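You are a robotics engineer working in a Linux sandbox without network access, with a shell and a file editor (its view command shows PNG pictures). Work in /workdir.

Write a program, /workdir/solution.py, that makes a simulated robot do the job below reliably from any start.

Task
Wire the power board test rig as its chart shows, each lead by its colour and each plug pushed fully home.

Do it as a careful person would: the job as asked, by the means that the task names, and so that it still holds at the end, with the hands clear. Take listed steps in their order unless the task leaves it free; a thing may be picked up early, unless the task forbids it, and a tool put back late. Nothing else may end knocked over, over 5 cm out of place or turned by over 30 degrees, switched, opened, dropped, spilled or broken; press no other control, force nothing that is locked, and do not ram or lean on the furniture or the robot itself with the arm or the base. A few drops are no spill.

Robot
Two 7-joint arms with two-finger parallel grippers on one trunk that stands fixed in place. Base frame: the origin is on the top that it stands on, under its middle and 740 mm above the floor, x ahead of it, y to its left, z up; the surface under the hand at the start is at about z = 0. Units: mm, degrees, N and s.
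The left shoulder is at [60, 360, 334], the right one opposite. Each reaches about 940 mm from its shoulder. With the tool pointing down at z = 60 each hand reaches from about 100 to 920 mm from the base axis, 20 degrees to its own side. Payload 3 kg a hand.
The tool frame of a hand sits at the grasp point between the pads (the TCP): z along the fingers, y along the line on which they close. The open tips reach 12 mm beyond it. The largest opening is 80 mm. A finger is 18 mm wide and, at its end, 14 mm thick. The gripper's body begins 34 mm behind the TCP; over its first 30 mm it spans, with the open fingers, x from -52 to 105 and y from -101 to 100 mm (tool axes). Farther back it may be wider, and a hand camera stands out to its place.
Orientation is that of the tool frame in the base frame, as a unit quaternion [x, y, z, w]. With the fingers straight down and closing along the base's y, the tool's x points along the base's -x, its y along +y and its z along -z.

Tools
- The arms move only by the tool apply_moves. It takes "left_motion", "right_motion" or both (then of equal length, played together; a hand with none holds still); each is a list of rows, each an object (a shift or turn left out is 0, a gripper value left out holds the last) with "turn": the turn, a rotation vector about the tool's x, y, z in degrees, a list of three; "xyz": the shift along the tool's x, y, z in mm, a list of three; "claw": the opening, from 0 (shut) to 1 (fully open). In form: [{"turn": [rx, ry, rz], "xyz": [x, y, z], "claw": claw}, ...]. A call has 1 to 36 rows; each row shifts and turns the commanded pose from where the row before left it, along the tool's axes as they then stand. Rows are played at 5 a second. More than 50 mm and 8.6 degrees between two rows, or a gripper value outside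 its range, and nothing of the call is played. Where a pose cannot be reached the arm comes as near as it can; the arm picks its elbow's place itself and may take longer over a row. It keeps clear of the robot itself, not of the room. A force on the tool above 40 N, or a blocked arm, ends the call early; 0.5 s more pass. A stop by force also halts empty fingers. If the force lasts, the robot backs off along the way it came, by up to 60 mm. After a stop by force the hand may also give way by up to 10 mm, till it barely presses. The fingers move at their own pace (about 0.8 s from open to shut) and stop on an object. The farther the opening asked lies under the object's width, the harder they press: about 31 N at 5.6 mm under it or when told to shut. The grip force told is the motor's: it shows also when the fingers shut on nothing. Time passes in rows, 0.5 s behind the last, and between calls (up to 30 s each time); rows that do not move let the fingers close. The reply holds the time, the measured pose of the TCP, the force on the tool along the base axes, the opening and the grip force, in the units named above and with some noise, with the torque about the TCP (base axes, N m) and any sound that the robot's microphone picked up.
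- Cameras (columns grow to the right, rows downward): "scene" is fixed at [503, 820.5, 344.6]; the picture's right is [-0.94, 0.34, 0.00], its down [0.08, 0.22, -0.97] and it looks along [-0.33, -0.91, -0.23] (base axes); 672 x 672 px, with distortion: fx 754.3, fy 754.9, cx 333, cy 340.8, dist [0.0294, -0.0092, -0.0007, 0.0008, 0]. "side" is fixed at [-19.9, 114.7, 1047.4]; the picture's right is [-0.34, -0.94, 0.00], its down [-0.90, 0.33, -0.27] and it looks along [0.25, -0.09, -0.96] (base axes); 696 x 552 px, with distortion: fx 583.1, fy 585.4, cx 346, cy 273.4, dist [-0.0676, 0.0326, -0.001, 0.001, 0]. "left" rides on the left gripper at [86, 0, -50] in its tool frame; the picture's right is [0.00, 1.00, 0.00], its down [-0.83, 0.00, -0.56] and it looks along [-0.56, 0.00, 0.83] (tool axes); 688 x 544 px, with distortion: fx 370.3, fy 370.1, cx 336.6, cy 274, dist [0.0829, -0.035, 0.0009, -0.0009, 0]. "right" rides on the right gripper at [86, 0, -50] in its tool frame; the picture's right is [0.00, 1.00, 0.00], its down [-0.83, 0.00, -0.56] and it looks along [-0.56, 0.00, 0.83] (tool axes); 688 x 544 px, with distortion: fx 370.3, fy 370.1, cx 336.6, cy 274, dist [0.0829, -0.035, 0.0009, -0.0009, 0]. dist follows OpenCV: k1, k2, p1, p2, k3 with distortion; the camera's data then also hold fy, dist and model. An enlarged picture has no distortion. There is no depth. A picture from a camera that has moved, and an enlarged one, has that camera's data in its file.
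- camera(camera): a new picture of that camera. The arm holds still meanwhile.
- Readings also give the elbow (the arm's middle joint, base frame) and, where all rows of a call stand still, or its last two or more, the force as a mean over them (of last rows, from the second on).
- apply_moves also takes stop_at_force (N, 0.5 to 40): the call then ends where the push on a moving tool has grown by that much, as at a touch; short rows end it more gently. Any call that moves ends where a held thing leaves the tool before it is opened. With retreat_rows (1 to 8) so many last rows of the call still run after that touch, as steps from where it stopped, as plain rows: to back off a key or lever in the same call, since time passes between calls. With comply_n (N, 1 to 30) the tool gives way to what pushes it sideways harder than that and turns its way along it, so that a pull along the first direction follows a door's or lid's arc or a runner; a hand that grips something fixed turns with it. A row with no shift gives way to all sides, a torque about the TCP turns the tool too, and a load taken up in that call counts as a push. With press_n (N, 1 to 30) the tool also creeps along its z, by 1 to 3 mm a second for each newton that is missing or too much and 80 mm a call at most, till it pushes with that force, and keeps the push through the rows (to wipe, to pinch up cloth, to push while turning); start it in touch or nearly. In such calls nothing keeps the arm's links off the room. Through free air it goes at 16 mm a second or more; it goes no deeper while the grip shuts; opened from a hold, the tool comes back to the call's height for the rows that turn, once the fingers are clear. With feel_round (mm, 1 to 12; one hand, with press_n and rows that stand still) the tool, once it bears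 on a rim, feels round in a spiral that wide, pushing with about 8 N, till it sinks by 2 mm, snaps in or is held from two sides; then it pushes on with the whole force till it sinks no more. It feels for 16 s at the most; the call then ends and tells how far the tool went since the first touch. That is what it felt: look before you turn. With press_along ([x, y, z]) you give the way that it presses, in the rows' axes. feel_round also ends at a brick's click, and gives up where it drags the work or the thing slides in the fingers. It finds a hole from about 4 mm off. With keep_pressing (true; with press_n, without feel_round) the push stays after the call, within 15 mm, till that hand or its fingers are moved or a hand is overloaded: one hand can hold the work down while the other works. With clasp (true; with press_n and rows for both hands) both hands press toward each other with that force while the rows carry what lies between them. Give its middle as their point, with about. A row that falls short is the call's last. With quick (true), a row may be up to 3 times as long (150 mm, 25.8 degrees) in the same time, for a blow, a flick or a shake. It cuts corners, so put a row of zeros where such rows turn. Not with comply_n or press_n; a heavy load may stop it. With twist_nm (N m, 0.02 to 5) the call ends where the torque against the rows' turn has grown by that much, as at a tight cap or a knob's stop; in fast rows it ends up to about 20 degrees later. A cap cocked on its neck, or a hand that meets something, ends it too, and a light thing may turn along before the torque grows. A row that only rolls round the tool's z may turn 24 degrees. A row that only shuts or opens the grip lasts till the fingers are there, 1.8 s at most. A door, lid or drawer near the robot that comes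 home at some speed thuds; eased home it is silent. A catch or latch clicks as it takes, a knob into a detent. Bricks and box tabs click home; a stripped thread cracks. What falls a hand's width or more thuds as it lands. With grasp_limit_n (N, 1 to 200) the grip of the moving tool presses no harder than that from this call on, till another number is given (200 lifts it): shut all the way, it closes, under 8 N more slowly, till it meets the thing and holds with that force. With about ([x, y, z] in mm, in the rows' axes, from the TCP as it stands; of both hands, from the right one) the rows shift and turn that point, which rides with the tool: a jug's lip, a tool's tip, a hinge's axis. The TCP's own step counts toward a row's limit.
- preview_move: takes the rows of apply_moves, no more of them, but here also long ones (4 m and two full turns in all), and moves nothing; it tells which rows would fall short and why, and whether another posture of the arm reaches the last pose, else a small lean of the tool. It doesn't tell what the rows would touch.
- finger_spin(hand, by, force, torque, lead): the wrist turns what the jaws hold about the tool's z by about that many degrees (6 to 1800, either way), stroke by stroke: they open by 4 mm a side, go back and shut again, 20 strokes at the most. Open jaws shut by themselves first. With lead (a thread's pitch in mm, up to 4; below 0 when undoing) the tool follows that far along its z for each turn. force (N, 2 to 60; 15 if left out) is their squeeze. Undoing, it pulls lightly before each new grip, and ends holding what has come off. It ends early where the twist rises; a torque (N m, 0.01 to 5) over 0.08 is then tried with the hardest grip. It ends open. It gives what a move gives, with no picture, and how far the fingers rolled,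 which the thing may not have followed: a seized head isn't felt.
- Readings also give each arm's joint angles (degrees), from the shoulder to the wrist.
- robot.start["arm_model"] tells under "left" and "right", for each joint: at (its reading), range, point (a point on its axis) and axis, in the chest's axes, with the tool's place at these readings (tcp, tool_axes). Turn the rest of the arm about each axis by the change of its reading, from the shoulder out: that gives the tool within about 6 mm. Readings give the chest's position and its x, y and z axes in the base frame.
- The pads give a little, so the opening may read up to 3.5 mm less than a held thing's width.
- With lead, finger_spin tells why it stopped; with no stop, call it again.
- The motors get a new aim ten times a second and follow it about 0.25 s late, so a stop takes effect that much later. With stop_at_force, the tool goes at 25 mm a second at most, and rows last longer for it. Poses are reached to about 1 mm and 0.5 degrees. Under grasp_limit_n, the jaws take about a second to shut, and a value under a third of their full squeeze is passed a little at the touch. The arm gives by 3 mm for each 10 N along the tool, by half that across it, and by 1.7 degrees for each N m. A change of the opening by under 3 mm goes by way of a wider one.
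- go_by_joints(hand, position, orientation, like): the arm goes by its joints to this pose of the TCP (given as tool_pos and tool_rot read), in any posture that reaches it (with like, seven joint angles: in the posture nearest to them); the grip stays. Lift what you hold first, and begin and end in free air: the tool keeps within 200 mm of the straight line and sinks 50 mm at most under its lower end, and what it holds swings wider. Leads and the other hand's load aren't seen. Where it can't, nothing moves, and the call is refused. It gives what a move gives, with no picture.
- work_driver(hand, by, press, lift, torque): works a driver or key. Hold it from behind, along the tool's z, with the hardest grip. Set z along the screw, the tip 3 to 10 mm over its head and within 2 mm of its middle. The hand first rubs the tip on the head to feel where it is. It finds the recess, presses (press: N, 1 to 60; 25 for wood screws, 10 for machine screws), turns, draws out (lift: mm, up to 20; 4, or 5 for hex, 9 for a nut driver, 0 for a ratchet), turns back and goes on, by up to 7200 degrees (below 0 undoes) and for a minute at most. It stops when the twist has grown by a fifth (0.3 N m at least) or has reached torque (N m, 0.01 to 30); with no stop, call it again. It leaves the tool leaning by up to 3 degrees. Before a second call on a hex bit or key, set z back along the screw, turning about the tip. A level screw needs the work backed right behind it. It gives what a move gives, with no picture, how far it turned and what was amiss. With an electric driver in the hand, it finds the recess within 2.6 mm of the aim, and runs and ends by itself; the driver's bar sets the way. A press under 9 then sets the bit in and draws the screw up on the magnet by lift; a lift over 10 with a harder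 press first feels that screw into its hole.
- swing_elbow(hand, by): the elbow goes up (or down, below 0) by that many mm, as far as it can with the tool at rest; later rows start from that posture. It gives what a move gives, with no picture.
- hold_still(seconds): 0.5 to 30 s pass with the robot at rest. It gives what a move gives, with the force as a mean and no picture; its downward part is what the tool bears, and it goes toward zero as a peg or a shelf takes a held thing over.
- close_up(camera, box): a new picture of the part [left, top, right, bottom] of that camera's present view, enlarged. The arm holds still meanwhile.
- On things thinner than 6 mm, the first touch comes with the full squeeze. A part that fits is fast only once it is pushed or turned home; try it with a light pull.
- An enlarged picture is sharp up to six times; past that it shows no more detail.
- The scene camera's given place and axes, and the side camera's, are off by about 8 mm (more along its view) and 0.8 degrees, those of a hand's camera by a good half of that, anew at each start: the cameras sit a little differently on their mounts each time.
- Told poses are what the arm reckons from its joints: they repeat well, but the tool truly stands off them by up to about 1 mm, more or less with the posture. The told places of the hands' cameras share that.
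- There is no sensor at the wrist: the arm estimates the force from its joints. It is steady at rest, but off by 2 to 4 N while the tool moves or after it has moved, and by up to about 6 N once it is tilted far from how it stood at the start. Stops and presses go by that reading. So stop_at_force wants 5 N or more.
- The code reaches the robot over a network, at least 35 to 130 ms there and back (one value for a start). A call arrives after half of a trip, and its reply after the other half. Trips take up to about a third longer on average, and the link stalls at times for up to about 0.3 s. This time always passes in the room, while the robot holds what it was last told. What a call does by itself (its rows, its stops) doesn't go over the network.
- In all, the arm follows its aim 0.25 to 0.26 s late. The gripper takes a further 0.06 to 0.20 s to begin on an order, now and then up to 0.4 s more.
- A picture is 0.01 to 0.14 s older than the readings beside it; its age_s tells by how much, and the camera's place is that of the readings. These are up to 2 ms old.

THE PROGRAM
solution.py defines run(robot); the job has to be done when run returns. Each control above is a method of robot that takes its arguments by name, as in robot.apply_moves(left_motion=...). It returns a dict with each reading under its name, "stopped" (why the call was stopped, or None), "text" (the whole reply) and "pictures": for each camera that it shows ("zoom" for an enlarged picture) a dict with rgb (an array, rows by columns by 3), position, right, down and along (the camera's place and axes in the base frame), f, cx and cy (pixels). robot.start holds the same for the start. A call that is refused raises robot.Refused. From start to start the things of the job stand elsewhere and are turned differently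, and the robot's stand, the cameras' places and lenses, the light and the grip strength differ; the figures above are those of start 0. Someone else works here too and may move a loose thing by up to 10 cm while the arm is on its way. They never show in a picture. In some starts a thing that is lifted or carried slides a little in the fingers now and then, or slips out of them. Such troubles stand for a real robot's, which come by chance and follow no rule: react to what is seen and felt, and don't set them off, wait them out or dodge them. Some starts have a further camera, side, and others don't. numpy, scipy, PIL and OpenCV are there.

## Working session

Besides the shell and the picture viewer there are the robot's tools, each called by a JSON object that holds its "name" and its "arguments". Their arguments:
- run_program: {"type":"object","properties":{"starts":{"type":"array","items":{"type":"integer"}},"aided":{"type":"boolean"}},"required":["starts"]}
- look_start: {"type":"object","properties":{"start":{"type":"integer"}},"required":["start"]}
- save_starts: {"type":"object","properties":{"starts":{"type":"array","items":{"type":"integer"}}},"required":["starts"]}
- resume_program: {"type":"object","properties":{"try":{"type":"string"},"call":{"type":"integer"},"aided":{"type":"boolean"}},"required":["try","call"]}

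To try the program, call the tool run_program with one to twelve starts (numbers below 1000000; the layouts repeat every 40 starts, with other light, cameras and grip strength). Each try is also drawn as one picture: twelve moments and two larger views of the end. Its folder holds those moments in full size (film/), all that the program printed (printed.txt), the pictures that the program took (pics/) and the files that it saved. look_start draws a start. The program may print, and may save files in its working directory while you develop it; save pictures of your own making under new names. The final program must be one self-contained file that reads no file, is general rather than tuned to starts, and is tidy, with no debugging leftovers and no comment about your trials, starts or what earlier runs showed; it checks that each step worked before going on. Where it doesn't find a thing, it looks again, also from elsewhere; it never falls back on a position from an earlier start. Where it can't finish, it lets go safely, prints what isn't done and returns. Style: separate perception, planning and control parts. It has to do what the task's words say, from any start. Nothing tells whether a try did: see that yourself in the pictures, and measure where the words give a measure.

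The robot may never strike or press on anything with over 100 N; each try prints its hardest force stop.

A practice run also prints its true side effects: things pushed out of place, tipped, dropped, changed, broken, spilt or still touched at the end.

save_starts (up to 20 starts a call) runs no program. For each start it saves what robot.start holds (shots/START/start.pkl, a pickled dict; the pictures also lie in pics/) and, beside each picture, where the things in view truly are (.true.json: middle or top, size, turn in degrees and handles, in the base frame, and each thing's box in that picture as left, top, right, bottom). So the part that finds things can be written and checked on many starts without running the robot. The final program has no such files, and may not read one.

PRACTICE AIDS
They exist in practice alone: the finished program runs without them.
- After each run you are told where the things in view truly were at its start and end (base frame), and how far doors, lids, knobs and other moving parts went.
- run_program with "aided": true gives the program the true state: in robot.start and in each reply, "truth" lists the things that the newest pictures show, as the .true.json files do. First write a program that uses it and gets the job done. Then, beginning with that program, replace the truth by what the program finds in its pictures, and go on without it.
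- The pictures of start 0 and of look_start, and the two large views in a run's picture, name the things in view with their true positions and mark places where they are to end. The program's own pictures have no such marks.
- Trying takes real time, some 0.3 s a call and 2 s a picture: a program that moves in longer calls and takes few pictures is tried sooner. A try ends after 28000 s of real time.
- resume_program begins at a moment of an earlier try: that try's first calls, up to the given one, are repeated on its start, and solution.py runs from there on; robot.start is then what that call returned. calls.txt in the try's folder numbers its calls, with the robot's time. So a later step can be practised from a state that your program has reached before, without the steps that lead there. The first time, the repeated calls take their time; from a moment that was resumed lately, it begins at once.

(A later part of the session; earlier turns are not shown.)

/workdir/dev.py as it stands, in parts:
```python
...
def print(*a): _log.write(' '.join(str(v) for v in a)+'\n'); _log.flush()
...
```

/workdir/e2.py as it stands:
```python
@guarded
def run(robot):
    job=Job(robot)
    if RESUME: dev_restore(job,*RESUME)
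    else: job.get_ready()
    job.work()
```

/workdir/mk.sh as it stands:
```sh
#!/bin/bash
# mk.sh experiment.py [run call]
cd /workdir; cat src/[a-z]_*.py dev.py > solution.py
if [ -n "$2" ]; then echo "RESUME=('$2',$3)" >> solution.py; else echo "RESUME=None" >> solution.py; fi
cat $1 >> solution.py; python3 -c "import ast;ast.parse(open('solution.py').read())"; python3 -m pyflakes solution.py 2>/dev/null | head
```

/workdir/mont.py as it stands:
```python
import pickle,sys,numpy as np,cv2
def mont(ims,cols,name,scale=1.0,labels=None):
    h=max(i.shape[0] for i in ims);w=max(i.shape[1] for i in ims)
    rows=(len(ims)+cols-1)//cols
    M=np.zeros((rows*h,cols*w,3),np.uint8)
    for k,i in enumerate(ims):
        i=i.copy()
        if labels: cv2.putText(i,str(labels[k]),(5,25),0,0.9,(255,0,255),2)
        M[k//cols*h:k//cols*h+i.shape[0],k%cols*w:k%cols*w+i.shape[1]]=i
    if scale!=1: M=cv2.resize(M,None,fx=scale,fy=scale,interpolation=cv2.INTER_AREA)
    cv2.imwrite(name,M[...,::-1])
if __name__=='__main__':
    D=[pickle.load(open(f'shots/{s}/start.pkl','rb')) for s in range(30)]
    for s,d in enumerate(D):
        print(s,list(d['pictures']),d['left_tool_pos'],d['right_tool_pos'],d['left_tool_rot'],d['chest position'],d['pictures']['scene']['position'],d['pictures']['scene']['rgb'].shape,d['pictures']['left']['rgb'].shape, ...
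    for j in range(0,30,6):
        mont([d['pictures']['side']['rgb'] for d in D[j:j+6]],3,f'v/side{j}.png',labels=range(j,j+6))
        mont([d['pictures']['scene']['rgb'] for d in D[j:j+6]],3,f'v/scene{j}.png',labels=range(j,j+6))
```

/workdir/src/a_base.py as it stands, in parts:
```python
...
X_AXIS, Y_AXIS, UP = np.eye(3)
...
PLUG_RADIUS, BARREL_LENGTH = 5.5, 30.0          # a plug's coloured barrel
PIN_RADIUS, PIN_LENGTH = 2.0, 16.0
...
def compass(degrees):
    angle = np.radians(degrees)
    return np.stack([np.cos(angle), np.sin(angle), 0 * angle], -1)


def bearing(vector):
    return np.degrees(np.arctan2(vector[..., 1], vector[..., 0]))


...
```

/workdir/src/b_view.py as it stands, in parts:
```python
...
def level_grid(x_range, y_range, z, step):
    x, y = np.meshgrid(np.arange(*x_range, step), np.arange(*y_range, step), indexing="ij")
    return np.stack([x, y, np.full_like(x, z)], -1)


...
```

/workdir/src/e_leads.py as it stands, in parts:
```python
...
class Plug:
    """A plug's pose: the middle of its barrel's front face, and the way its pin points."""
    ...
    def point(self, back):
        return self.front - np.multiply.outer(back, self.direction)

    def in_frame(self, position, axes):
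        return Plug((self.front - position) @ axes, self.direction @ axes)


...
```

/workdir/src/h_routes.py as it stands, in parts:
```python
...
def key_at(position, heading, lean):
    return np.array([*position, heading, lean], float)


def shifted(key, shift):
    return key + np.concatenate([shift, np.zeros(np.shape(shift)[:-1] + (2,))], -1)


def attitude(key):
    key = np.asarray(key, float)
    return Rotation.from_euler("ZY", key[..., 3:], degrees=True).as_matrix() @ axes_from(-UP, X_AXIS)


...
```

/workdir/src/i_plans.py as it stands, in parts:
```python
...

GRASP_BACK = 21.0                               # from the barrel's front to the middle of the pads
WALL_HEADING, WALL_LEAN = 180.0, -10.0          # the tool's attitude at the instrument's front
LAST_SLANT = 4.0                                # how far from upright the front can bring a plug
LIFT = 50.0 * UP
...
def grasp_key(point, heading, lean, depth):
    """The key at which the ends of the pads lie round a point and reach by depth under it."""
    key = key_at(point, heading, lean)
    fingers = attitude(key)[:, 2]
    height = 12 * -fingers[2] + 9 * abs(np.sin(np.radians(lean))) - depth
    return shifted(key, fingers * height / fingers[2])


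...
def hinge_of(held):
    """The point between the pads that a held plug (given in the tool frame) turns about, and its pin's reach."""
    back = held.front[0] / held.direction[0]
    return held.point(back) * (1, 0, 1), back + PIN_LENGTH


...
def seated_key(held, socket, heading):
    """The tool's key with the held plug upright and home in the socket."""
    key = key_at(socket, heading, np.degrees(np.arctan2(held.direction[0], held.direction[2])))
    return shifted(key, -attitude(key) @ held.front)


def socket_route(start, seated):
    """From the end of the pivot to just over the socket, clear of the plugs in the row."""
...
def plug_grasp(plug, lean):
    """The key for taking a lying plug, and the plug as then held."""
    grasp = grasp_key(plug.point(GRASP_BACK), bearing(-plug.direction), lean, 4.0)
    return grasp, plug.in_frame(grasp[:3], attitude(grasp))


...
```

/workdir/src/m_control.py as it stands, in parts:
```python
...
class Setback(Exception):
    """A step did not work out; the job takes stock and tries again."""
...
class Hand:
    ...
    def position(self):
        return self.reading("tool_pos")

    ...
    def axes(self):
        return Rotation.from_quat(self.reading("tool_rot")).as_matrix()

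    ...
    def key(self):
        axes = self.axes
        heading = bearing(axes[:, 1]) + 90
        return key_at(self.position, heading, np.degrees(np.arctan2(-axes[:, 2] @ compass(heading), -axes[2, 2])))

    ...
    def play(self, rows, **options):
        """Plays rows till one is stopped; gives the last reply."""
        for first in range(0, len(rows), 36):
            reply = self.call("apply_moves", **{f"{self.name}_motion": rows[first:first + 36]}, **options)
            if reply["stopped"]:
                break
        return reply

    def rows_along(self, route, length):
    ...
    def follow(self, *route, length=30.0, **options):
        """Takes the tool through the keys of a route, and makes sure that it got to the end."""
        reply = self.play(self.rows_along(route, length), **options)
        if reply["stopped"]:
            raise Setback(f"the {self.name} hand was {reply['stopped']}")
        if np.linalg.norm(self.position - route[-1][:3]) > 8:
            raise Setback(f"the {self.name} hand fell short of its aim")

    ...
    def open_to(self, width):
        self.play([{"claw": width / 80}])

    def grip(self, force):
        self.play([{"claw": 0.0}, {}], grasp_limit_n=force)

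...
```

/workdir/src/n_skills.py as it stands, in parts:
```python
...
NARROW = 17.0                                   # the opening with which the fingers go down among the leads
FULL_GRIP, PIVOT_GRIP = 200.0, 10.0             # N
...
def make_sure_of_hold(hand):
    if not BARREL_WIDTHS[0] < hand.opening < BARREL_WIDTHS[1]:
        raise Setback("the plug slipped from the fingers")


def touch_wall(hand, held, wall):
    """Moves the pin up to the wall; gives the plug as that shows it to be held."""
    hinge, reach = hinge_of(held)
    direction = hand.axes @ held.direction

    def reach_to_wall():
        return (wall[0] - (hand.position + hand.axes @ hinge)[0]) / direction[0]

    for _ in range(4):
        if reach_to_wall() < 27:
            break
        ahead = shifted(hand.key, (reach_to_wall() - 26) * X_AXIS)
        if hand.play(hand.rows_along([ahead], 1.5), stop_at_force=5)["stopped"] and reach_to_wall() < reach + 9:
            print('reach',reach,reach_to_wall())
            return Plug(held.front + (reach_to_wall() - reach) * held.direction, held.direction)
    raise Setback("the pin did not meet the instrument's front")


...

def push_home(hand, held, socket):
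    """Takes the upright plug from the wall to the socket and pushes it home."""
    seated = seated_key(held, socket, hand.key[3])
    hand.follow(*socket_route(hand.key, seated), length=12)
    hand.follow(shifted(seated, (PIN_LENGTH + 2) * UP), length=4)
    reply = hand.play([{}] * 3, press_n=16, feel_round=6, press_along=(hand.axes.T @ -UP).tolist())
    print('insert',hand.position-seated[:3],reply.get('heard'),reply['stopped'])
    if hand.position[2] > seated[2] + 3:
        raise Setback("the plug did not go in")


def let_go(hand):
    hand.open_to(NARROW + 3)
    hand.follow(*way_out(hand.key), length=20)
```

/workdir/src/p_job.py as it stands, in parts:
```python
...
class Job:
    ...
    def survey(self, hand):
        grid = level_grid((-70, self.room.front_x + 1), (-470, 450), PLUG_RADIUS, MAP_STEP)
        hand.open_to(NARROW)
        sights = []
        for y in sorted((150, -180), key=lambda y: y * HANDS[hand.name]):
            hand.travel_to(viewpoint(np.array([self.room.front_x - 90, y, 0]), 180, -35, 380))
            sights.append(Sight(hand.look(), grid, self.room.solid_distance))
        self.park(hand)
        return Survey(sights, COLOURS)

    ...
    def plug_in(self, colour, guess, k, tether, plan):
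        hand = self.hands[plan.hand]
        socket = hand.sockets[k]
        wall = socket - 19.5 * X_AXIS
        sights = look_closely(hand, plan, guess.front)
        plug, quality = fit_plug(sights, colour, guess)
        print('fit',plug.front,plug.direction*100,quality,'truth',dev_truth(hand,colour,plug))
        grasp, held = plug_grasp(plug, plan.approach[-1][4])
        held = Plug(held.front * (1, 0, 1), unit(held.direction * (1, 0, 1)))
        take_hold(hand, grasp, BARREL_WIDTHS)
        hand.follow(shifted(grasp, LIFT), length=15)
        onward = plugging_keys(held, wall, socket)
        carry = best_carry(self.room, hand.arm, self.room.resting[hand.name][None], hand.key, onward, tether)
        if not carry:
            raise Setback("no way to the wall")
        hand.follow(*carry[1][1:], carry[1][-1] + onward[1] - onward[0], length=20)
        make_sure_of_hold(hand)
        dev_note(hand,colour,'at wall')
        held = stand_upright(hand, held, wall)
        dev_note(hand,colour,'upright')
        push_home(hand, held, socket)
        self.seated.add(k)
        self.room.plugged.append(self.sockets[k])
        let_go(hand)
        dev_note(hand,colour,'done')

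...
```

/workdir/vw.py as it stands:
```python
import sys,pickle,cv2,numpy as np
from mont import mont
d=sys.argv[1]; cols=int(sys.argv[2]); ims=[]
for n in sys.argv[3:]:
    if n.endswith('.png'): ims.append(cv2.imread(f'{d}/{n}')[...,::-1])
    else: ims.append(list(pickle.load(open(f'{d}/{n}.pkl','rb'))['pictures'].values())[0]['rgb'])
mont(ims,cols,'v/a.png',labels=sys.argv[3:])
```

{"name": "run_program", "arguments": {"starts": [6], "aided": true}}

```text
start 6: the program ran to its end; ended at 351 s after 214 calls; force stops 0; side effects: none; picture: runs/017_start6/film.png
truly, at the start (base frame, mm): red test lead middle [177.0, -2.0, 2.0]; red banana plug middle [189.0, 149.0, 6.0], turned -3.0 degrees; red banana plug middle [160.0, -151.0, 6.0], turned -5.0 degrees; yellow test lead middle [244.0, 90.0, 2.0]; yellow banana plug middle [262.0, 241.0, 6.0], turned -12.0 degrees; yellow banana plug middle [227.0, -61.0, 6.0], turned -12.0 degrees; black test lead middle [266.0, -17.0, 3.0]; black banana plug middle [300.0, 186.0, 6.0], turned -11.0 degrees; black banana plug middle [241.0, -219.0, 6.0], turned 0.0 degrees; blue test lead middle [187.0, -48.0, 3.0]; blue banana plug middle [156.0, 101.0, 6.0], turned 2.0 degrees; blue banana plug middle [204.0, -197.0, 6.0], turned -6.0 degrees; green test lead middle [276.0, -58.0, 3.0]; green banana plug middle [271.0, 93.0, 6.0], turned -85.0 degrees; green banana plug middle [277.0, -210.0, 6.0], turned -9.0 degrees; wiring chart middle [594.0, -19.0, 133.0], turned -91.0 degrees
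truly, at the end (base frame, mm): red test lead middle [331.0, 166.0, 126.0]; red banana plug middle [358.0, 232.0, 49.0], turned -180.0 degrees; red banana plug middle [357.0, 110.0, 56.0], turned 47.0 degrees; yellow test lead middle [287.0, 25.0, 44.0]; yellow banana plug middle [358.0, 66.0, 54.0], turned -180.0 degrees; yellow banana plug middle [230.0, -93.0, 6.0], turned 171.0 degrees; black test lead middle [403.0, 77.0, 84.0]; black banana plug middle [359.0, 188.0, 56.0], turned -169.0 degrees; black banana plug middle [299.0, -26.0, 13.0], turned -36.0 degrees; blue test lead middle [287.0, -123.0, 63.0]; blue banana plug middle [198.0, -20.0, 7.0], turned -132.0 degrees; blue banana plug middle [358.0, -190.0, 56.0], turned 0.0 degrees; green test lead middle [339.0, -149.0, 51.0]; green banana plug middle [273.0, -27.0, 6.0], turned -146.0 degrees; green banana plug middle [358.0, -234.0, 54.0], turned -2.0 degrees
```

```bash
cd /workdir && grep -v '^  #' runs/017_start6/log.txt | cut -c1-260; sed -n '/CHECKPOINT/,$p' runs/017_start6/log.txt | head -48 | cut -c1-220
```

```text
CHECKPOINT 26 [] t 33.1 cpu 5
red 0 [190.  156.2   5.5] 90.0 1.21 ('right', np.float64(0.73))
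red 2 [ 160.  -160.     5.5] -90.0 1.25 ('left', np.float64(0.66))
yellow 3 [265.1 248.5   5.5] 80.0 1.21 ('right', np.float64(0.72))
yellow 4 [226.1 -72.3   5.5] -100.0 1.21 ('left', np.float64(0.76))
green 7 [272.5 105.    5.5] 90.0 1.24 ('right', np.float64(0.7))
green 9 [ 278.8 -217.5    5.5] -90.0 1.27 ('left', np.float64(0.77))
blue 6 [154.9 109.8   5.5] 100.0 1.25 ('right', np.float64(0.69))
blue 8 [ 205.  -206.2    5.5] -90.0 1.27 ('left', np.float64(0.76))
black 1 [302.6 194.8   5.5] 80.0 1.12 ('right', np.float64(0.77))
black 5 [ 241.2 -227.5    5.5] -90.0 1.19 ('left', np.float64(0.71))
fit [302.7 192.7   5.5] [ 16.6  97.8 -12.8] 0.7579936 truth (array([ 1.6, -0.1,  0.3]), 1.4, 90)
at wall [([304.0, 189.0, 28.0], -179.0, 80), ([242.0, -162.0, 6.0], 2.0, 90)]
reach 37.0 40.291865552386064
upright [([332.0, 188.0, 53.0], -180.0, 12), ([246.0, -148.0, 6.0], -5.0, 90)]
insert [ 0.9 -0.9  6. ] None stopped in row 3 (right hand): it sank and bears again, or is held from two sides; the commanded pose is now the measured one
SETBACK the plug did not go in
CHECKPOINT 53 [] t 86.7 cpu 10
red 0 [190.  155.    5.5] 90.0 1.21 ('right', np.float64(0.73))
red 2 [ 160.  -162.5    5.5] -90.0 1.26 ('left', np.float64(0.66))
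yellow 3 [265.1 249.8   5.5] 80.0 1.23 ('right', np.float64(0.72))
yellow 4 [224.9 -72.3   5.5] -100.0 1.23 ('left', np.float64(0.76))
green 7 [271.2 105.    5.5] 90.0 1.28 ('right', np.float64(0.7))
green 9 [ 278.8 -217.5    5.5] -90.0 1.26 ('left', np.float64(0.77))
blue 6 [154.9 108.5   5.5] 100.0 1.25 ('right', np.float64(0.69))
blue 8 [ 205.  -206.2    5.5] -90.0 1.26 ('left', np.float64(0.76))
missing black
fit [ 277.2 -216.9    6.4] [ -2.1 -99.9  -4.6] 0.80041945 truth (array([-0.7,  0.1,  0.8]), 4.8, 90)
at wall [([262.0, -2.0, 6.0], -80.0, 87), ([303.0, -236.0, 26.0], 4.0, 80)]
reach 36.99999999999999 39.059164050965116
upright [([266.0, -12.0, 7.0], -163.0, 80), ([332.0, -236.0, 52.0], 0.0, 10)]
insert [3.5 1.  5.6] None stopped in row 3 (left hand): it sank and bears again, or is held from two sides; the commanded pose is now the measured one
SETBACK the plug did not go in
CHECKPOINT 80 [] t 132.9 cpu 15
red 0 [188.8 156.2   5.5] 90.0 1.2 ('right', np.float64(0.73))
red 2 [ 158.8 -163.8    5.5] -90.0 1.27 ('left', np.float64(0.66))
yellow 3 [263.9 248.5   5.5] 80.0 1.2 ('right', np.float64(0.72))
yellow 4 [223.6 -72.3   5.5] -100.0 1.23 ('left', np.float64(0.76))
missing green
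blue 6 [153.6 107.3   5.5] 100.0 1.25 ('right', np.float64(0.69))
blue 8 [ 202.5 -206.2    5.5] -90.0 1.26 ('left', np.float64(0.76))
missing black
fit [264.3 247.5   6.5] [11.2 99.3 -2.5] 0.79364854 truth (array([ 1.5, -0.5,  0.7]), 5.5, 90)
at wall [([303.0, 66.0, 25.0], -178.0, 80), ([230.0, -92.0, 6.0], -143.0, 89)]
reach 36.999999999999986 38.93340651323704
upright [([332.0, 66.0, 54.0], -180.0, 10), ([231.0, -95.0, 7.0], -151.0, 76)]
insert [2.3 0.4 3.8] None stopped in row 3 (right hand): it sank and bears again, or is held from two sides; the commanded pose is now the measured one
SETBACK the plug did not go in
CHECKPOINT 107 [] t 178.0 cpu 19
red 0 [190.  158.8   5.5] 90.0 1.24 ('right', np.float64(0.73))
red 2 [ 160.  -161.2    5.5] -90.0 1.27 ('left', np.float64(0.66))
yellow 3 [336.2  15.    5.5] 0.0 0.82 ('left', np.float64(0.75))
yellow 4 [ 233.8 -102.5    5.5] -90.0 1.25 ('left', np.float64(0.67))
missing green
blue 6 [154.9 108.5   5.5] 100.0 1.26 ('right', np.float64(0.69))
blue 8 [ 205.  -206.2    5.5] -90.0 1.26 ('left', np.float64(0.76))
missing black
fit [329.7  22.5   5.5] [96.9 24.6 -0. ] 0.0 truth (array([-35.1, -45.2, -48.5]), -75.8, 1)
SETBACK the fingers shut to 0.0 mm
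CHECKPOINT 123 [] t 200.0 cpu 23
red 0 [188.8 155.    5.5] 90.0 1.2 ('right', np.float64(0.73))
red 2 [ 158.8 -163.8    5.5] -90.0 1.27 ('left', np.float64(0.66))
missing yellow
missing green
blue 6 [153.6 106.    5.5] 100.0 1.25 ('right', np.float64(0.69))
blue 8 [ 203.8 -206.2    5.5] -90.0 1.24 ('left', np.float64(0.76))
missing black
fit [ 202.3 -205.5    5. ] [ -4.7 -99.7  -5.7] 0.7762458 truth (array([-1.3, -1.5, -0.6]), 3.3, 90)
at wall [([164.0, 30.0, 6.0], -2.0, 88), ([302.0, -191.0, 28.0], -2.0, 80)]
reach 37.0 37.018407424728785
upright [([176.0, -4.0, 9.0], -114.0, 71), ([332.0, -191.0, 54.0], 0.0, 12)]
insert [1.6 0.3 5.8] None stopped in row 3 (left hand): it sank and bears again, or is held from two sides; the commanded pose is now the measured one
SETBACK the plug did not go in
CHECKPOINT 150 [] t 244.0 cpu 25
red 0 [188.8 156.2   5.5] 90.0 1.21 ('right', np.float64(0.73))
red 2 [ 158.8 -165.     5.5] -90.0 1.28 ('left', np.float64(0.66))
missing yellow
missing green
missing blue
missing black
fit [190.1 155.    6.2] [-6.1 99.5 -7.8] 0.8023201 truth (array([ 1.5, -1. ,  0.7]), 6.5, 90)
at wall [([304.0, 233.0, 26.0], 178.0, 80), ([178.0, 5.0, 6.0], -11.0, 90)]
reach 37.0 40.286484025025565
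upright [([333.0, 233.0, 52.0], -180.0, 9), ([191.0, 38.0, 7.0], -47.0, 76)]
insert [ 3.6 -0.3  1.3] snap stopped in row 3 (right hand): it sank and bears again, or is held from two sides; the commanded pose is now the measured one
done [([358.0, 232.0, 49.0], -180.0, 1), ([205.0, 58.0, 6.0], -40.0, 90)]
CHECKPOINT 178 [0] t 288.6 cpu 27
red 2 [200.4  49.8   5.5] -130.0 1.26 ('left', np.float64(0.76))
yellow 3 [339.8  38.6   5.5] -10.0 0.76 ('left', np.float64(0.75))
yellow 4 [ 229.9 -101.     5.5] -100.0 1.09 ('left', np.float64(0.75))
missing green
missing blue
missing black
fit [200.5  52.3   5.6] [-64.2 -76.7  -1.6] 0.7727094 truth (array([-0. , -0.3, -0.3]), 0.1, 90)
at wall [([358.0, 232.0, 49.0], -180.0, 1), ([301.0, 109.0, 25.0], 79.0, 80)]
reach 37.0 36.38046755342808
upright [([358.0, 232.0, 49.0], -180.0, 1), ([331.0, 109.0, 51.0], 47.0, 15)]
insert [1.9 0.8 8.5] None stopped in row 3 (left hand): it sank and bears again, or is held from two sides; the commanded pose is now the measured one
SETBACK the plug did not go in
CHECKPOINT 207 [0] t 341.4 cpu 30
missing red
missing yellow
missing green
missing blue
missing black
CHECKPOINT 26 [] t 33.1 cpu 5
  #27 apply r 1  [490.1, -330.3, 540.4] q [ -1 -22   4 110   1  91   3] F [1.2, 0.3, -0.1] w 17.3   t 34.5 dt 3
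  #28 go_by r 0  [295.4, 150.2, 289.2] q [ 46  16  11 104  26  81  48] F [0.9, -3.2, -1.3] w 17.3   t 36.9 dt 4
  #29 camera right
  #30 go_by r 0  [295.4, -180.4, 290.0] q [ 40 -22 -12 147  12  86  26] F [2.0, -0.5, -0.2] w 17.3   t 39.3 dt 3
  #31 camera right
  #32 go_by r 0  [490.0, -330.6, 540.2] q [ 32 -24 -21 110  -8  92  12] F [0.3, 1.1, -1.8] w 17.3   t 41.5 dt 3
red 0 [190.  156.2   5.5] 90.0 1.21 ('right', np.float64(0.73))
red 2 [ 160.  -160.     5.5] -90.0 1.25 ('left', np.float64(0.66))
yellow 3 [265.1 248.5   5.5] 80.0 1.21 ('right', np.float64(0.72))
yellow 4 [226.1 -72.3   5.5] -100.0 1.21 ('left', np.float64(0.76))
green 7 [272.5 105.    5.5] 90.0 1.24 ('right', np.float64(0.7))
green 9 [ 278.8 -217.5    5.5] -90.0 1.27 ('left', np.float64(0.77))
blue 6 [154.9 109.8   5.5] 100.0 1.25 ('right', np.float64(0.69))
blue 8 [ 205.  -206.2    5.5] -90.0 1.27 ('left', np.float64(0.76))
black 1 [302.6 194.8   5.5] 80.0 1.12 ('right', np.float64(0.77))
black 5 [ 241.2 -227.5    5.5] -90.0 1.19 ('left', np.float64(0.71))
  #33 apply r 1  [489.9, -330.1, 539.8] q [ 32 -24 -21 110  -8  92  12] F [1.0, 0.2, -0.8] w 17.3   t 46.9 dt 7
  #34 go_by r 0  [244.4, 183.4, 128.4] q [ 58  22  13 122  -9  36  -3] F [2.0, 0.4, -1.9] w 17.3   t 49.2 dt 4
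  #35 camera right
  #36 apply r 3  [299.6, 174.5, 98.7] q [ 54  27  12 119  -9  34  -8] F [-0.2, -1.6, -0.1] w 17.3   t 50.6 dt 2
  #37 camera right
fit [302.7 192.7   5.5] [ 16.6  97.8 -12.8] 0.7579936 truth (array([ 1.6, -0.1,  0.3]), 1.4, 90)
  #38 apply r 3  [298.6, 172.5, 37.9] q [ 56  35  10 118 -12  28  -6] F [0.0, -1.8, 0.6] w 17.3   t 52.3 dt 2
  #39 apply r 6 {'stop_at_force': 14} [299.3, 171.9, 15.9] q [ 56  38   9 117 -13  26  -6] F [-0.8, -1.6, -1.0] w 17.3   t 54.1 dt 3
  #40 apply r 2 {'grasp_limit_n': 200.0} [299.3, 171.9, 15.9] q [ 56  38   9 117 -13  26  -6] F [-1.1, -1.5, -1.2] w 10.4   t 55.5 dt 3
  #41 apply r 4  [299.9, 171.9, 66.3] q [ 54  31  11 119 -11  31  -7] F [0.0, 0.1, -2.1] w 10.4   t 57.0 dt 4
  #42 apply r 15  [291.6, 189.8, 40.6] q [ 62  37   4 112  12  36  56] F [-0.2, -2.7, 0.7] w 10.4   t 60.9 dt 15
  #43 camera right
at wall [([304.0, 189.0, 28.0], -179.0, 80), ([242.0, -162.0, 6.0], 2.0, 90)]
  #44 apply r 18 {'stop_at_force': 5} [302.4, 189.6, 39.8] q [ 61  37   3 111  11  37  55] F [0.0, -1.0, -1.5] w 10.4  stopped in row 12 (right hand): the force on the tool changed by as mu t 64.0 dt 9
reach 37.0 40.291865552386064
  #45 apply r 2 {'grasp_limit_n': 10.0} [302.4, 189.6, 39.7] q [ 61  37   3 111  11  37  55] F [0.3, -0.5, -1.4] w 10.7   t 65.0 dt 2
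  #46 apply r 26  [336.3, 188.6, 79.5] q [ 59  34   3 109  11  42  53] F [-0.4, -1.2, -0.2] w 10.8   t 70.9 dt 21
  #47 apply r 2 {'grasp_limit_n': 200.0} [336.3, 188.6, 79.4] q [ 59  34   3 109  11  42  53] F [-0.1, -0.5, -0.3] w 10.4   t 71.9 dt 3
  #48 camera right
upright [([332.0, 188.0, 53.0], -180.0, 12), ([246.0, -148.0, 6.0], -5.0, 90)]
  #49 apply r 5  [360.5, 187.4, 98.0] q [ 55  35   4 104  13  49  50] F [-0.8, -1.6, -1.9] w 10.4   t 73.7 dt 6
  #50 apply r 2  [361.6, 189.3, 91.0] q [ 55  36   4 103  13  50  50] F [-0.6, -1.9, 0.3] w 10.4   t 74.7 dt 4
  #51 apply r 3 {'press_n': 16, 'feel_round': 6} [361.8, 187.8, 79.5] q [ 55  37   4 104  13  47  49] F [2.3, -2.3, -0.5] w 10.6  stopped in row 3 (right hand): it sank and bears again, or is held fro t 84.0 dt 33
insert [ 0.9 -0.9  6. ] None stopped in row 3 (right hand): it sank and bears again, or is held from two sides; the commanded pose is now the measured one
SETBACK the plug did not go in
  #52 apply r 1  [361.3, 187.8, 79.3] q [ 55  37   4 104  13  47  49] F [-0.6, -2.3, -1.6] w 16.6   t 85.3 dt 5
  #53 apply r 4  [360.9, 187.0, 178.9] q [ 54  27   4 103  12  58  52] F [0.1, -0.3, -1.6] w 16.6   t 86.7 dt 4
CHECKPOINT 53 [] t 86.7 cpu 10
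  #54 apply r 1  [360.9, 187.4, 179.4] q [ 54  27   4 103  12  58  52] F [0.2, -0.4, -1.0] w 16.6   t 87.5 dt 1
  #55 go_by r 0  [296.0, 150.0, 289.8] q [ 48  16   9 104  26  82  48] F [1.1, -0.3, -2.4] w 16.6   t 89.0 dt 2
  #56 camera right
```

View /workdir/runs/017_start6/film.png

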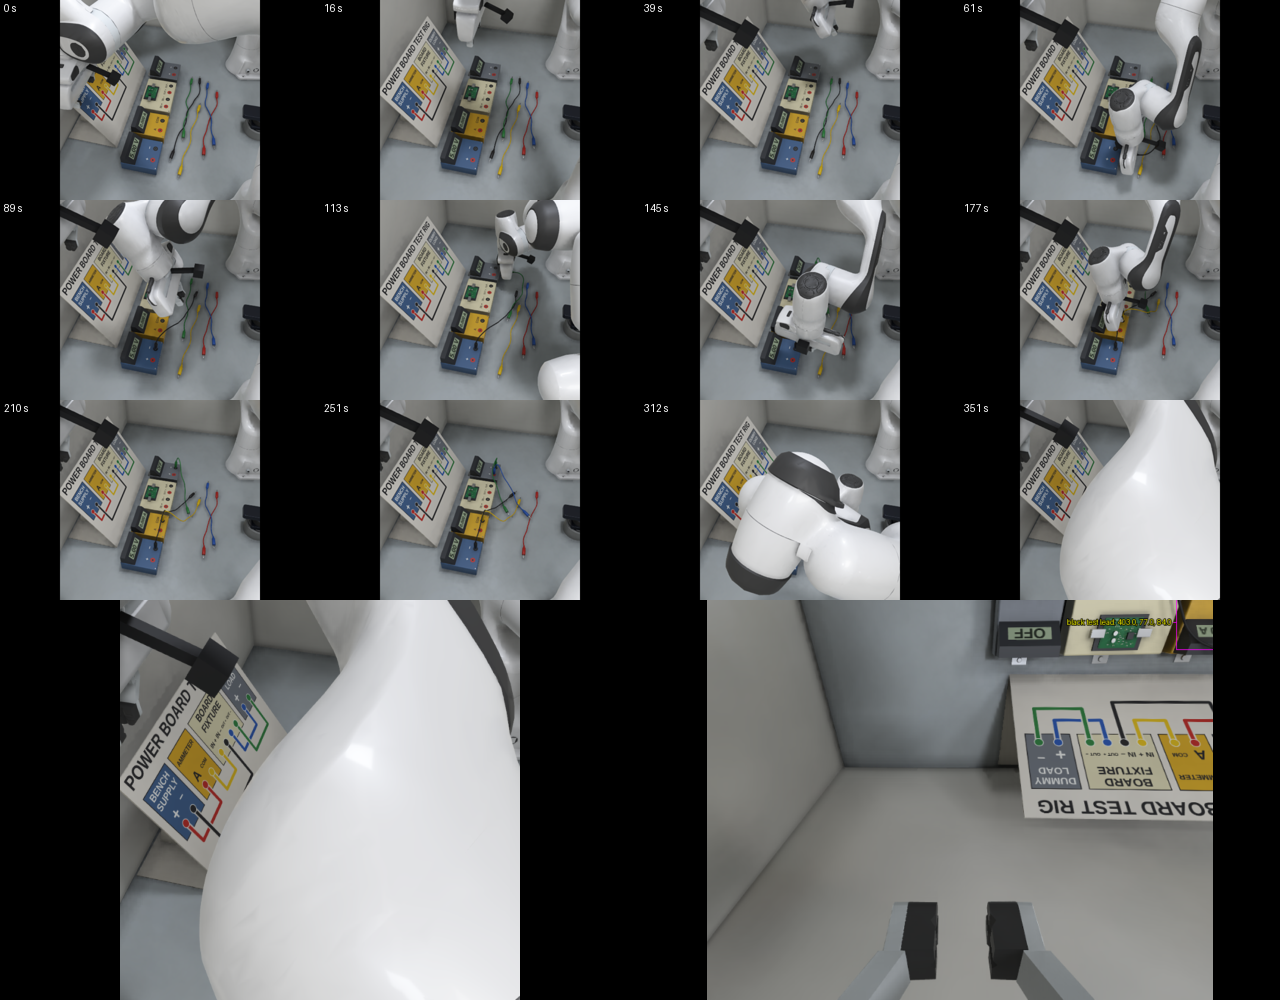

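```bash
cd /workdir && ls runs/017_start6/*.pkl | xargs -n1 basename | sort -V | tr '\n' ' '; rm -f v/a.png; python3 vw.py runs/017_start6 3 p56 p83 p153 p181 p210 p212
```

```text
p6.pkl p8.pkl p10.pkl p12.pkl p14.pkl p17.pkl p19.pkl p21.pkl p23.pkl p25.pkl p29.pkl p31.pkl p35.pkl p37.pkl p43.pkl p48.pkl p56.pkl p58.pkl p62.pkl p64.pkl p70.pkl p75.pkl p83.pkl p85.pkl p89.pkl p91.pkl p97.pkl p102.pkl p110.pkl p112.pkl p116.pkl p118.pkl p126.pkl p128.pkl p132.pkl p134.pkl p140.pkl p145.pkl p153.pkl p155.pkl p159.pkl p161.pkl p167.pkl p172.pkl p178.pkl p181.pkl p183.pkl p189.pkl p191.pkl p197.pkl p202.pkl p210.pkl p213.pkl state26.pkl state53.pkl state80.pkl state107.pkl state123.pkl state150.pkl state178.pkl state207.pkl Traceback (most recent call last):
  File "/workdir/vw.py", line 6, in <module>
    else: ims.append(list(pickle.load(open(f'{d}/{n}.pkl','rb'))['pictures'].values())[0]['rgb'])
                                      ~~~~^^^^^^^^^^^^^^^^^^^^^
FileNotFoundError: [Errno 2] No such file or directory: 'runs/017_start6/p212.pkl'
```

View /workdir/v/a.png

```text
The path /workdir/v/a.png does not exist. Please provide a valid path.
```

```bash
cd /workdir && rm -f v/a.png; python3 vw.py runs/017_start6 3 p56 p83 p153 p181 p210 p213
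```

```text
(no output)
```

View /workdir/v/a.png

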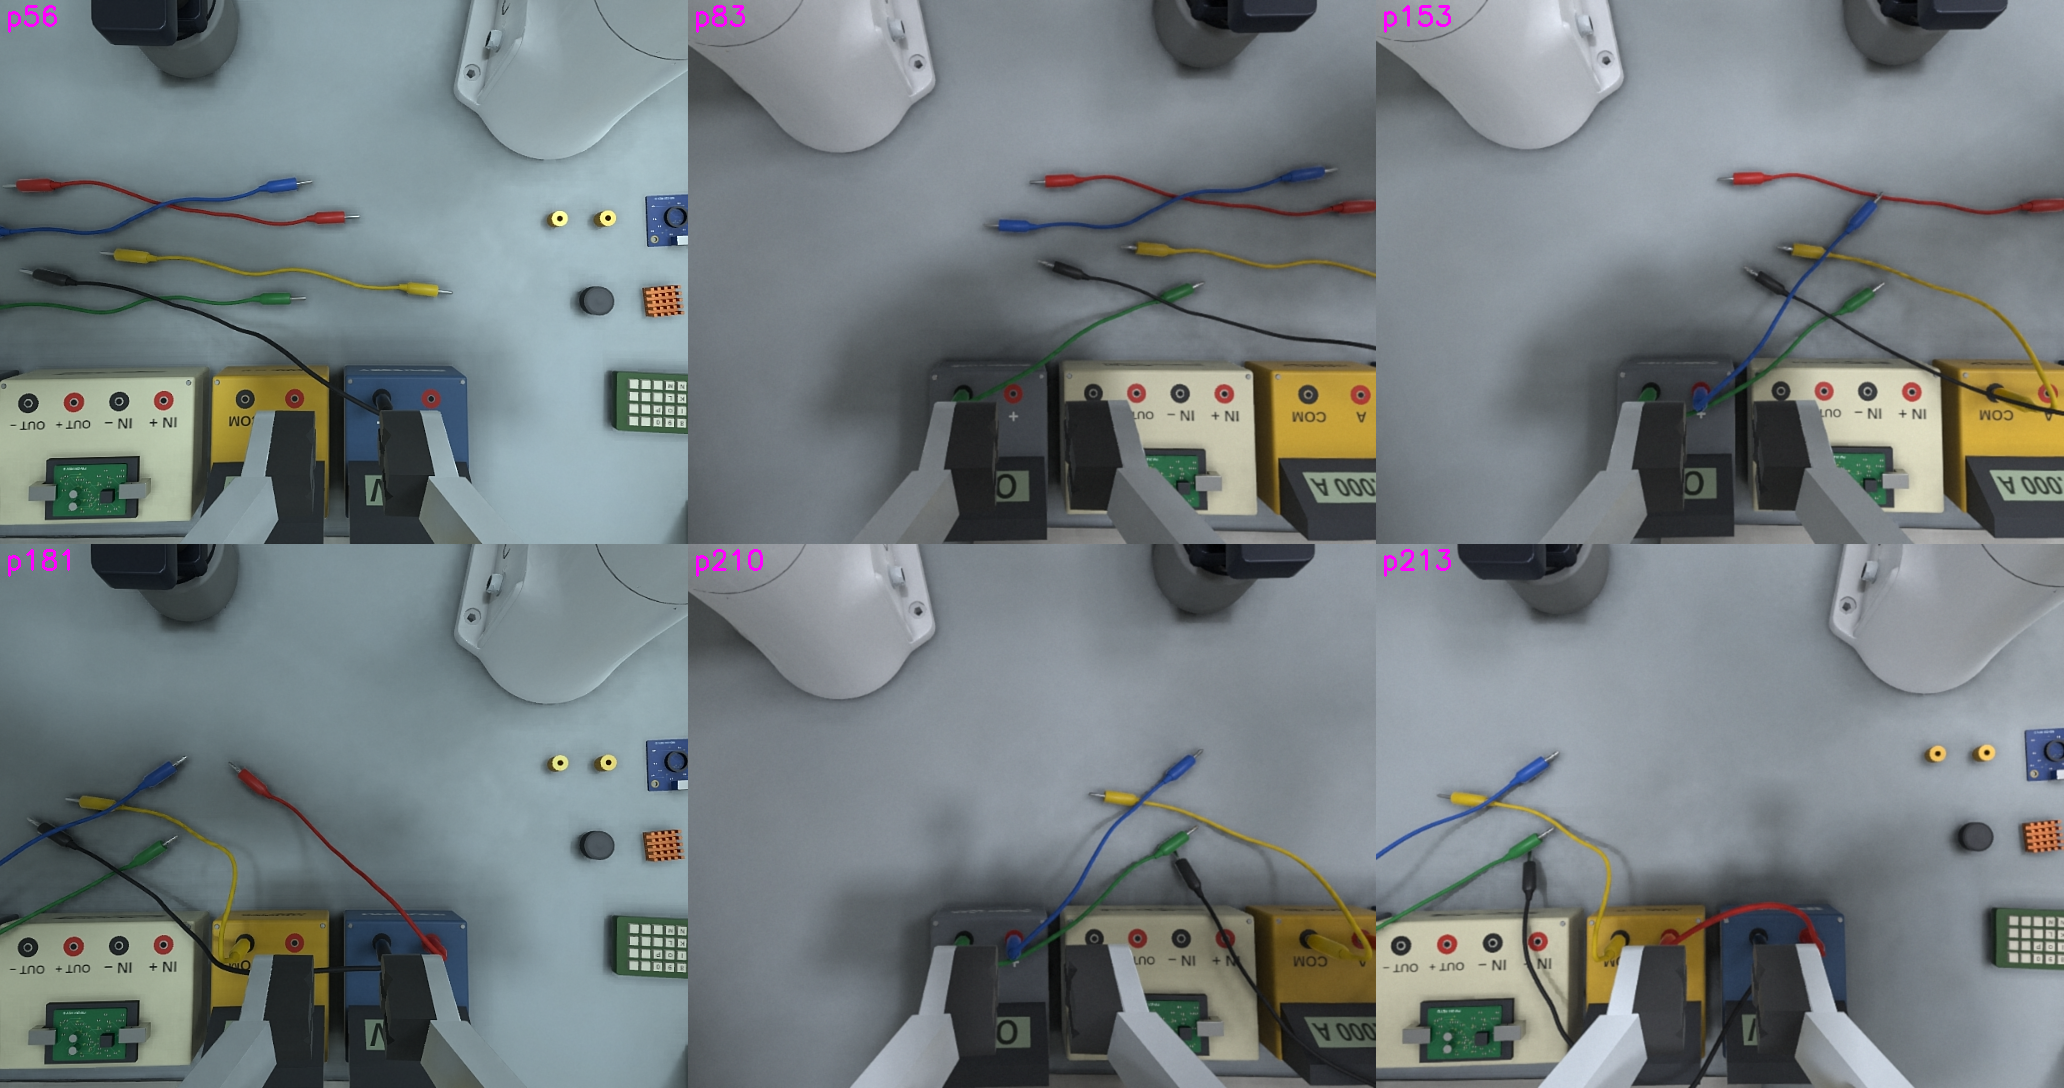

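```bash
cd /workdir && python3 - <<'EOF'
def sub(f,a,b,n=1):
    s=open(f).read(); assert a in s,(f,a); open(f,'w').write(s.replace(a,b))
f='src/i_plans.py'
sub(f,'GRASP_BACK = 21.0 ','GRASP_BACK = 22.5 ')
sub(f,'''    """The point between the pads that a held plug (given in the tool frame) turns about, and its pin's reach."""
    back = held.front[0] / held.direction[0]
    return held.point(back) * (1, 0, 1), back + PIN_LENGTH''','''    """The point that a held plug (given in the tool frame) turns about, and its pin's reach from there.

    It is the hindmost point of the barrel that the pads touch.
    """
    back = min(BARREL_LENGTH - 3, (held.front[0] - 9) / held.direction[0])
    return held.point(back), back + PIN_LENGTH''')
sub(f,'LAST_SLANT = 4.0 ','LAST_SLANT = 2.0 ')
sub(f,'''    grasp = grasp_key(plug.point(GRASP_BACK), bearing(-plug.direction), lean, 4.0)
    return grasp, plug.in_frame(grasp[:3], attitude(grasp))''','''    point = plug.point(GRASP_BACK)
    grasp = grasp_key(point, bearing(-plug.direction), lean, min(point[2] - 1.2, 9.0))
    return grasp, plug.in_frame(grasp[:3], attitude(grasp))''')
f='src/n_skills.py'
s=open(f).read()
a=s.index('def push_home'); b=s.index('def let_go')
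s=s[:a]+'''def find_hole(hand, held, socket):
    """Takes the upright plug from the wall to the socket and feels it in; tells whether it snapped home."""
    seated = seated_key(held, socket, hand.key[3])
    hand.follow(*socket_route(hand.key, seated), length=12)
    hand.follow(shifted(seated, (PIN_LENGTH + 2) * UP), length=4)
    reply = hand.play([{}] * 3, press_n=20, feel_round=6, press_along=(hand.axes.T @ -UP).tolist())
    print('insert',hand.position-seated[:3],reply.get('heard'),reply['stopped'])
    if hand.position[2] > seated[2] + PIN_LENGTH - 4:
        raise Setback("the pin did not find the hole")
    return snapped(reply)


def snapped(reply):
    return "snap" in str(reply.get("heard"))


def push_home(hand, socket):
    """Takes a new, square hold of a plug that stands in its socket and pushes it down."""
    hand.open_to(NARROW)
    grasp = key_at(socket + 28 * UP, hand.key[3], -6)
    hand.follow(grasp, length=4)
    hand.grip(FULL_GRIP)
    make_sure_of_hold(hand)
    reply = hand.play(hand.rows_along([shifted(grasp, -18 * UP)], 1.5), stop_at_force=24)
    print('push',hand.position-grasp[:3],reply.get('heard'),reply['stopped'])
    return snapped(reply)


'''+s[b:]
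s=s.replace('''            return Plug(held.front + (reach_to_wall() - reach) * held.direction, held.direction)''','''            return Plug(held.front + (reach_to_wall() - 1.5 - reach) * held.direction, held.direction)''')
s=s.replace("reach_to_wall() < 27:","reach_to_wall() < 32:").replace("(reach_to_wall() - 26)","(reach_to_wall() - 31)")
open(f,'w').write(s)
f='src/p_job.py'
sub(f,"        push_home(hand, held, socket)\n","        if not find_hole(hand, held, socket):\n            push_home(hand, socket)\n")
sub(f,"        grasp, held = plug_grasp(plug, plan","        if plug.point(15)[2] < 7.5:\n            plug = Plug(np.append(plug.front[:2], PLUG_RADIUS), compass(bearing(plug.direction)))\n        grasp, held = plug_grasp(plug, plan")
sub(f,"level_grid((-70, self.room.front_x + 1)","level_grid((-70, self.room.front_x - 2)")
EOF
./mk.sh e2.py 017_start6 26
```

```text
(no output)
```

{"name": "resume_program", "arguments": {"try": "017_start6", "call": 26, "aided": true}}

```text
start 6: the program ran to its end; ended at 327 s after 160 calls; force stops 1, the hardest at 44 N; side effects: green test lead is still touched; picture: runs/018_start6/film.png
truly, at the start (base frame, mm): red test lead middle [177.0, -2.0, 2.0]; red banana plug middle [189.0, 149.0, 6.0], turned -3.0 degrees; red banana plug middle [160.0, -151.0, 6.0], turned -5.0 degrees; yellow test lead middle [244.0, 90.0, 2.0]; yellow banana plug middle [262.0, 241.0, 6.0], turned -12.0 degrees; yellow banana plug middle [227.0, -61.0, 6.0], turned -12.0 degrees; black test lead middle [266.0, -17.0, 3.0]; black banana plug middle [300.0, 186.0, 6.0], turned -11.0 degrees; black banana plug middle [241.0, -219.0, 6.0], turned 0.0 degrees; blue test lead middle [187.0, -48.0,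 3.0]; blue banana plug middle [156.0, 101.0, 6.0], turned 2.0 degrees; blue banana plug middle [204.0, -197.0, 6.0], turned -6.0 degrees; green test lead middle [276.0, -58.0, 3.0]; green banana plug middle [271.0, 93.0, 6.0], turned -85.0 degrees; green banana plug middle [277.0, -210.0, 6.0], turned -9.0 degrees; wiring chart middle [594.0, -19.0, 133.0], turned -91.0 degrees
truly, at the end (base frame, mm): red test lead middle [177.0, -2.0, 2.0]; red banana plug middle [189.0, 149.0, 6.0], turned -3.0 degrees; red banana plug middle [160.0, -151.0, 6.0], turned -5.0 degrees; yellow test lead middle [309.0, 69.0, 58.0]; yellow banana plug middle [266.0, 192.0, 6.0], turned -167.0 degrees; yellow banana plug middle [358.0, -5.0, 49.0], turned 0.0 degrees; black test lead middle [341.0, 63.0, 77.0]; black banana plug middle [358.0, 188.0, 49.0], turned -180.0 degrees; black banana plug middle [358.0, -43.0, 49.0], turned 43.0 degrees; blue test lead middle [187.0, -48.0, 3.0]; blue banana plug middle [156.0, 101.0, 6.0], turned 2.0 degrees; blue banana plug middle [204.0, -197.0, 6.0], turned -6.0 degrees; green test lead middle [297.0, -175.0, 93.0]; green banana plug middle [356.0, -120.0, 50.0], turned 147.0 degrees; green banana plug middle [356.0, -233.0, 50.0], turned -12.0 degrees; wiring chart middle [594.0, -19.0, 133.0], turned -91.0 degrees
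EXC <run_path>.Setback: the left hand was stopped in row 2 (left hand): the force on the tool passed its limit at 44 N (the readings are from after the stop); the commanded pose is now the measured one
```

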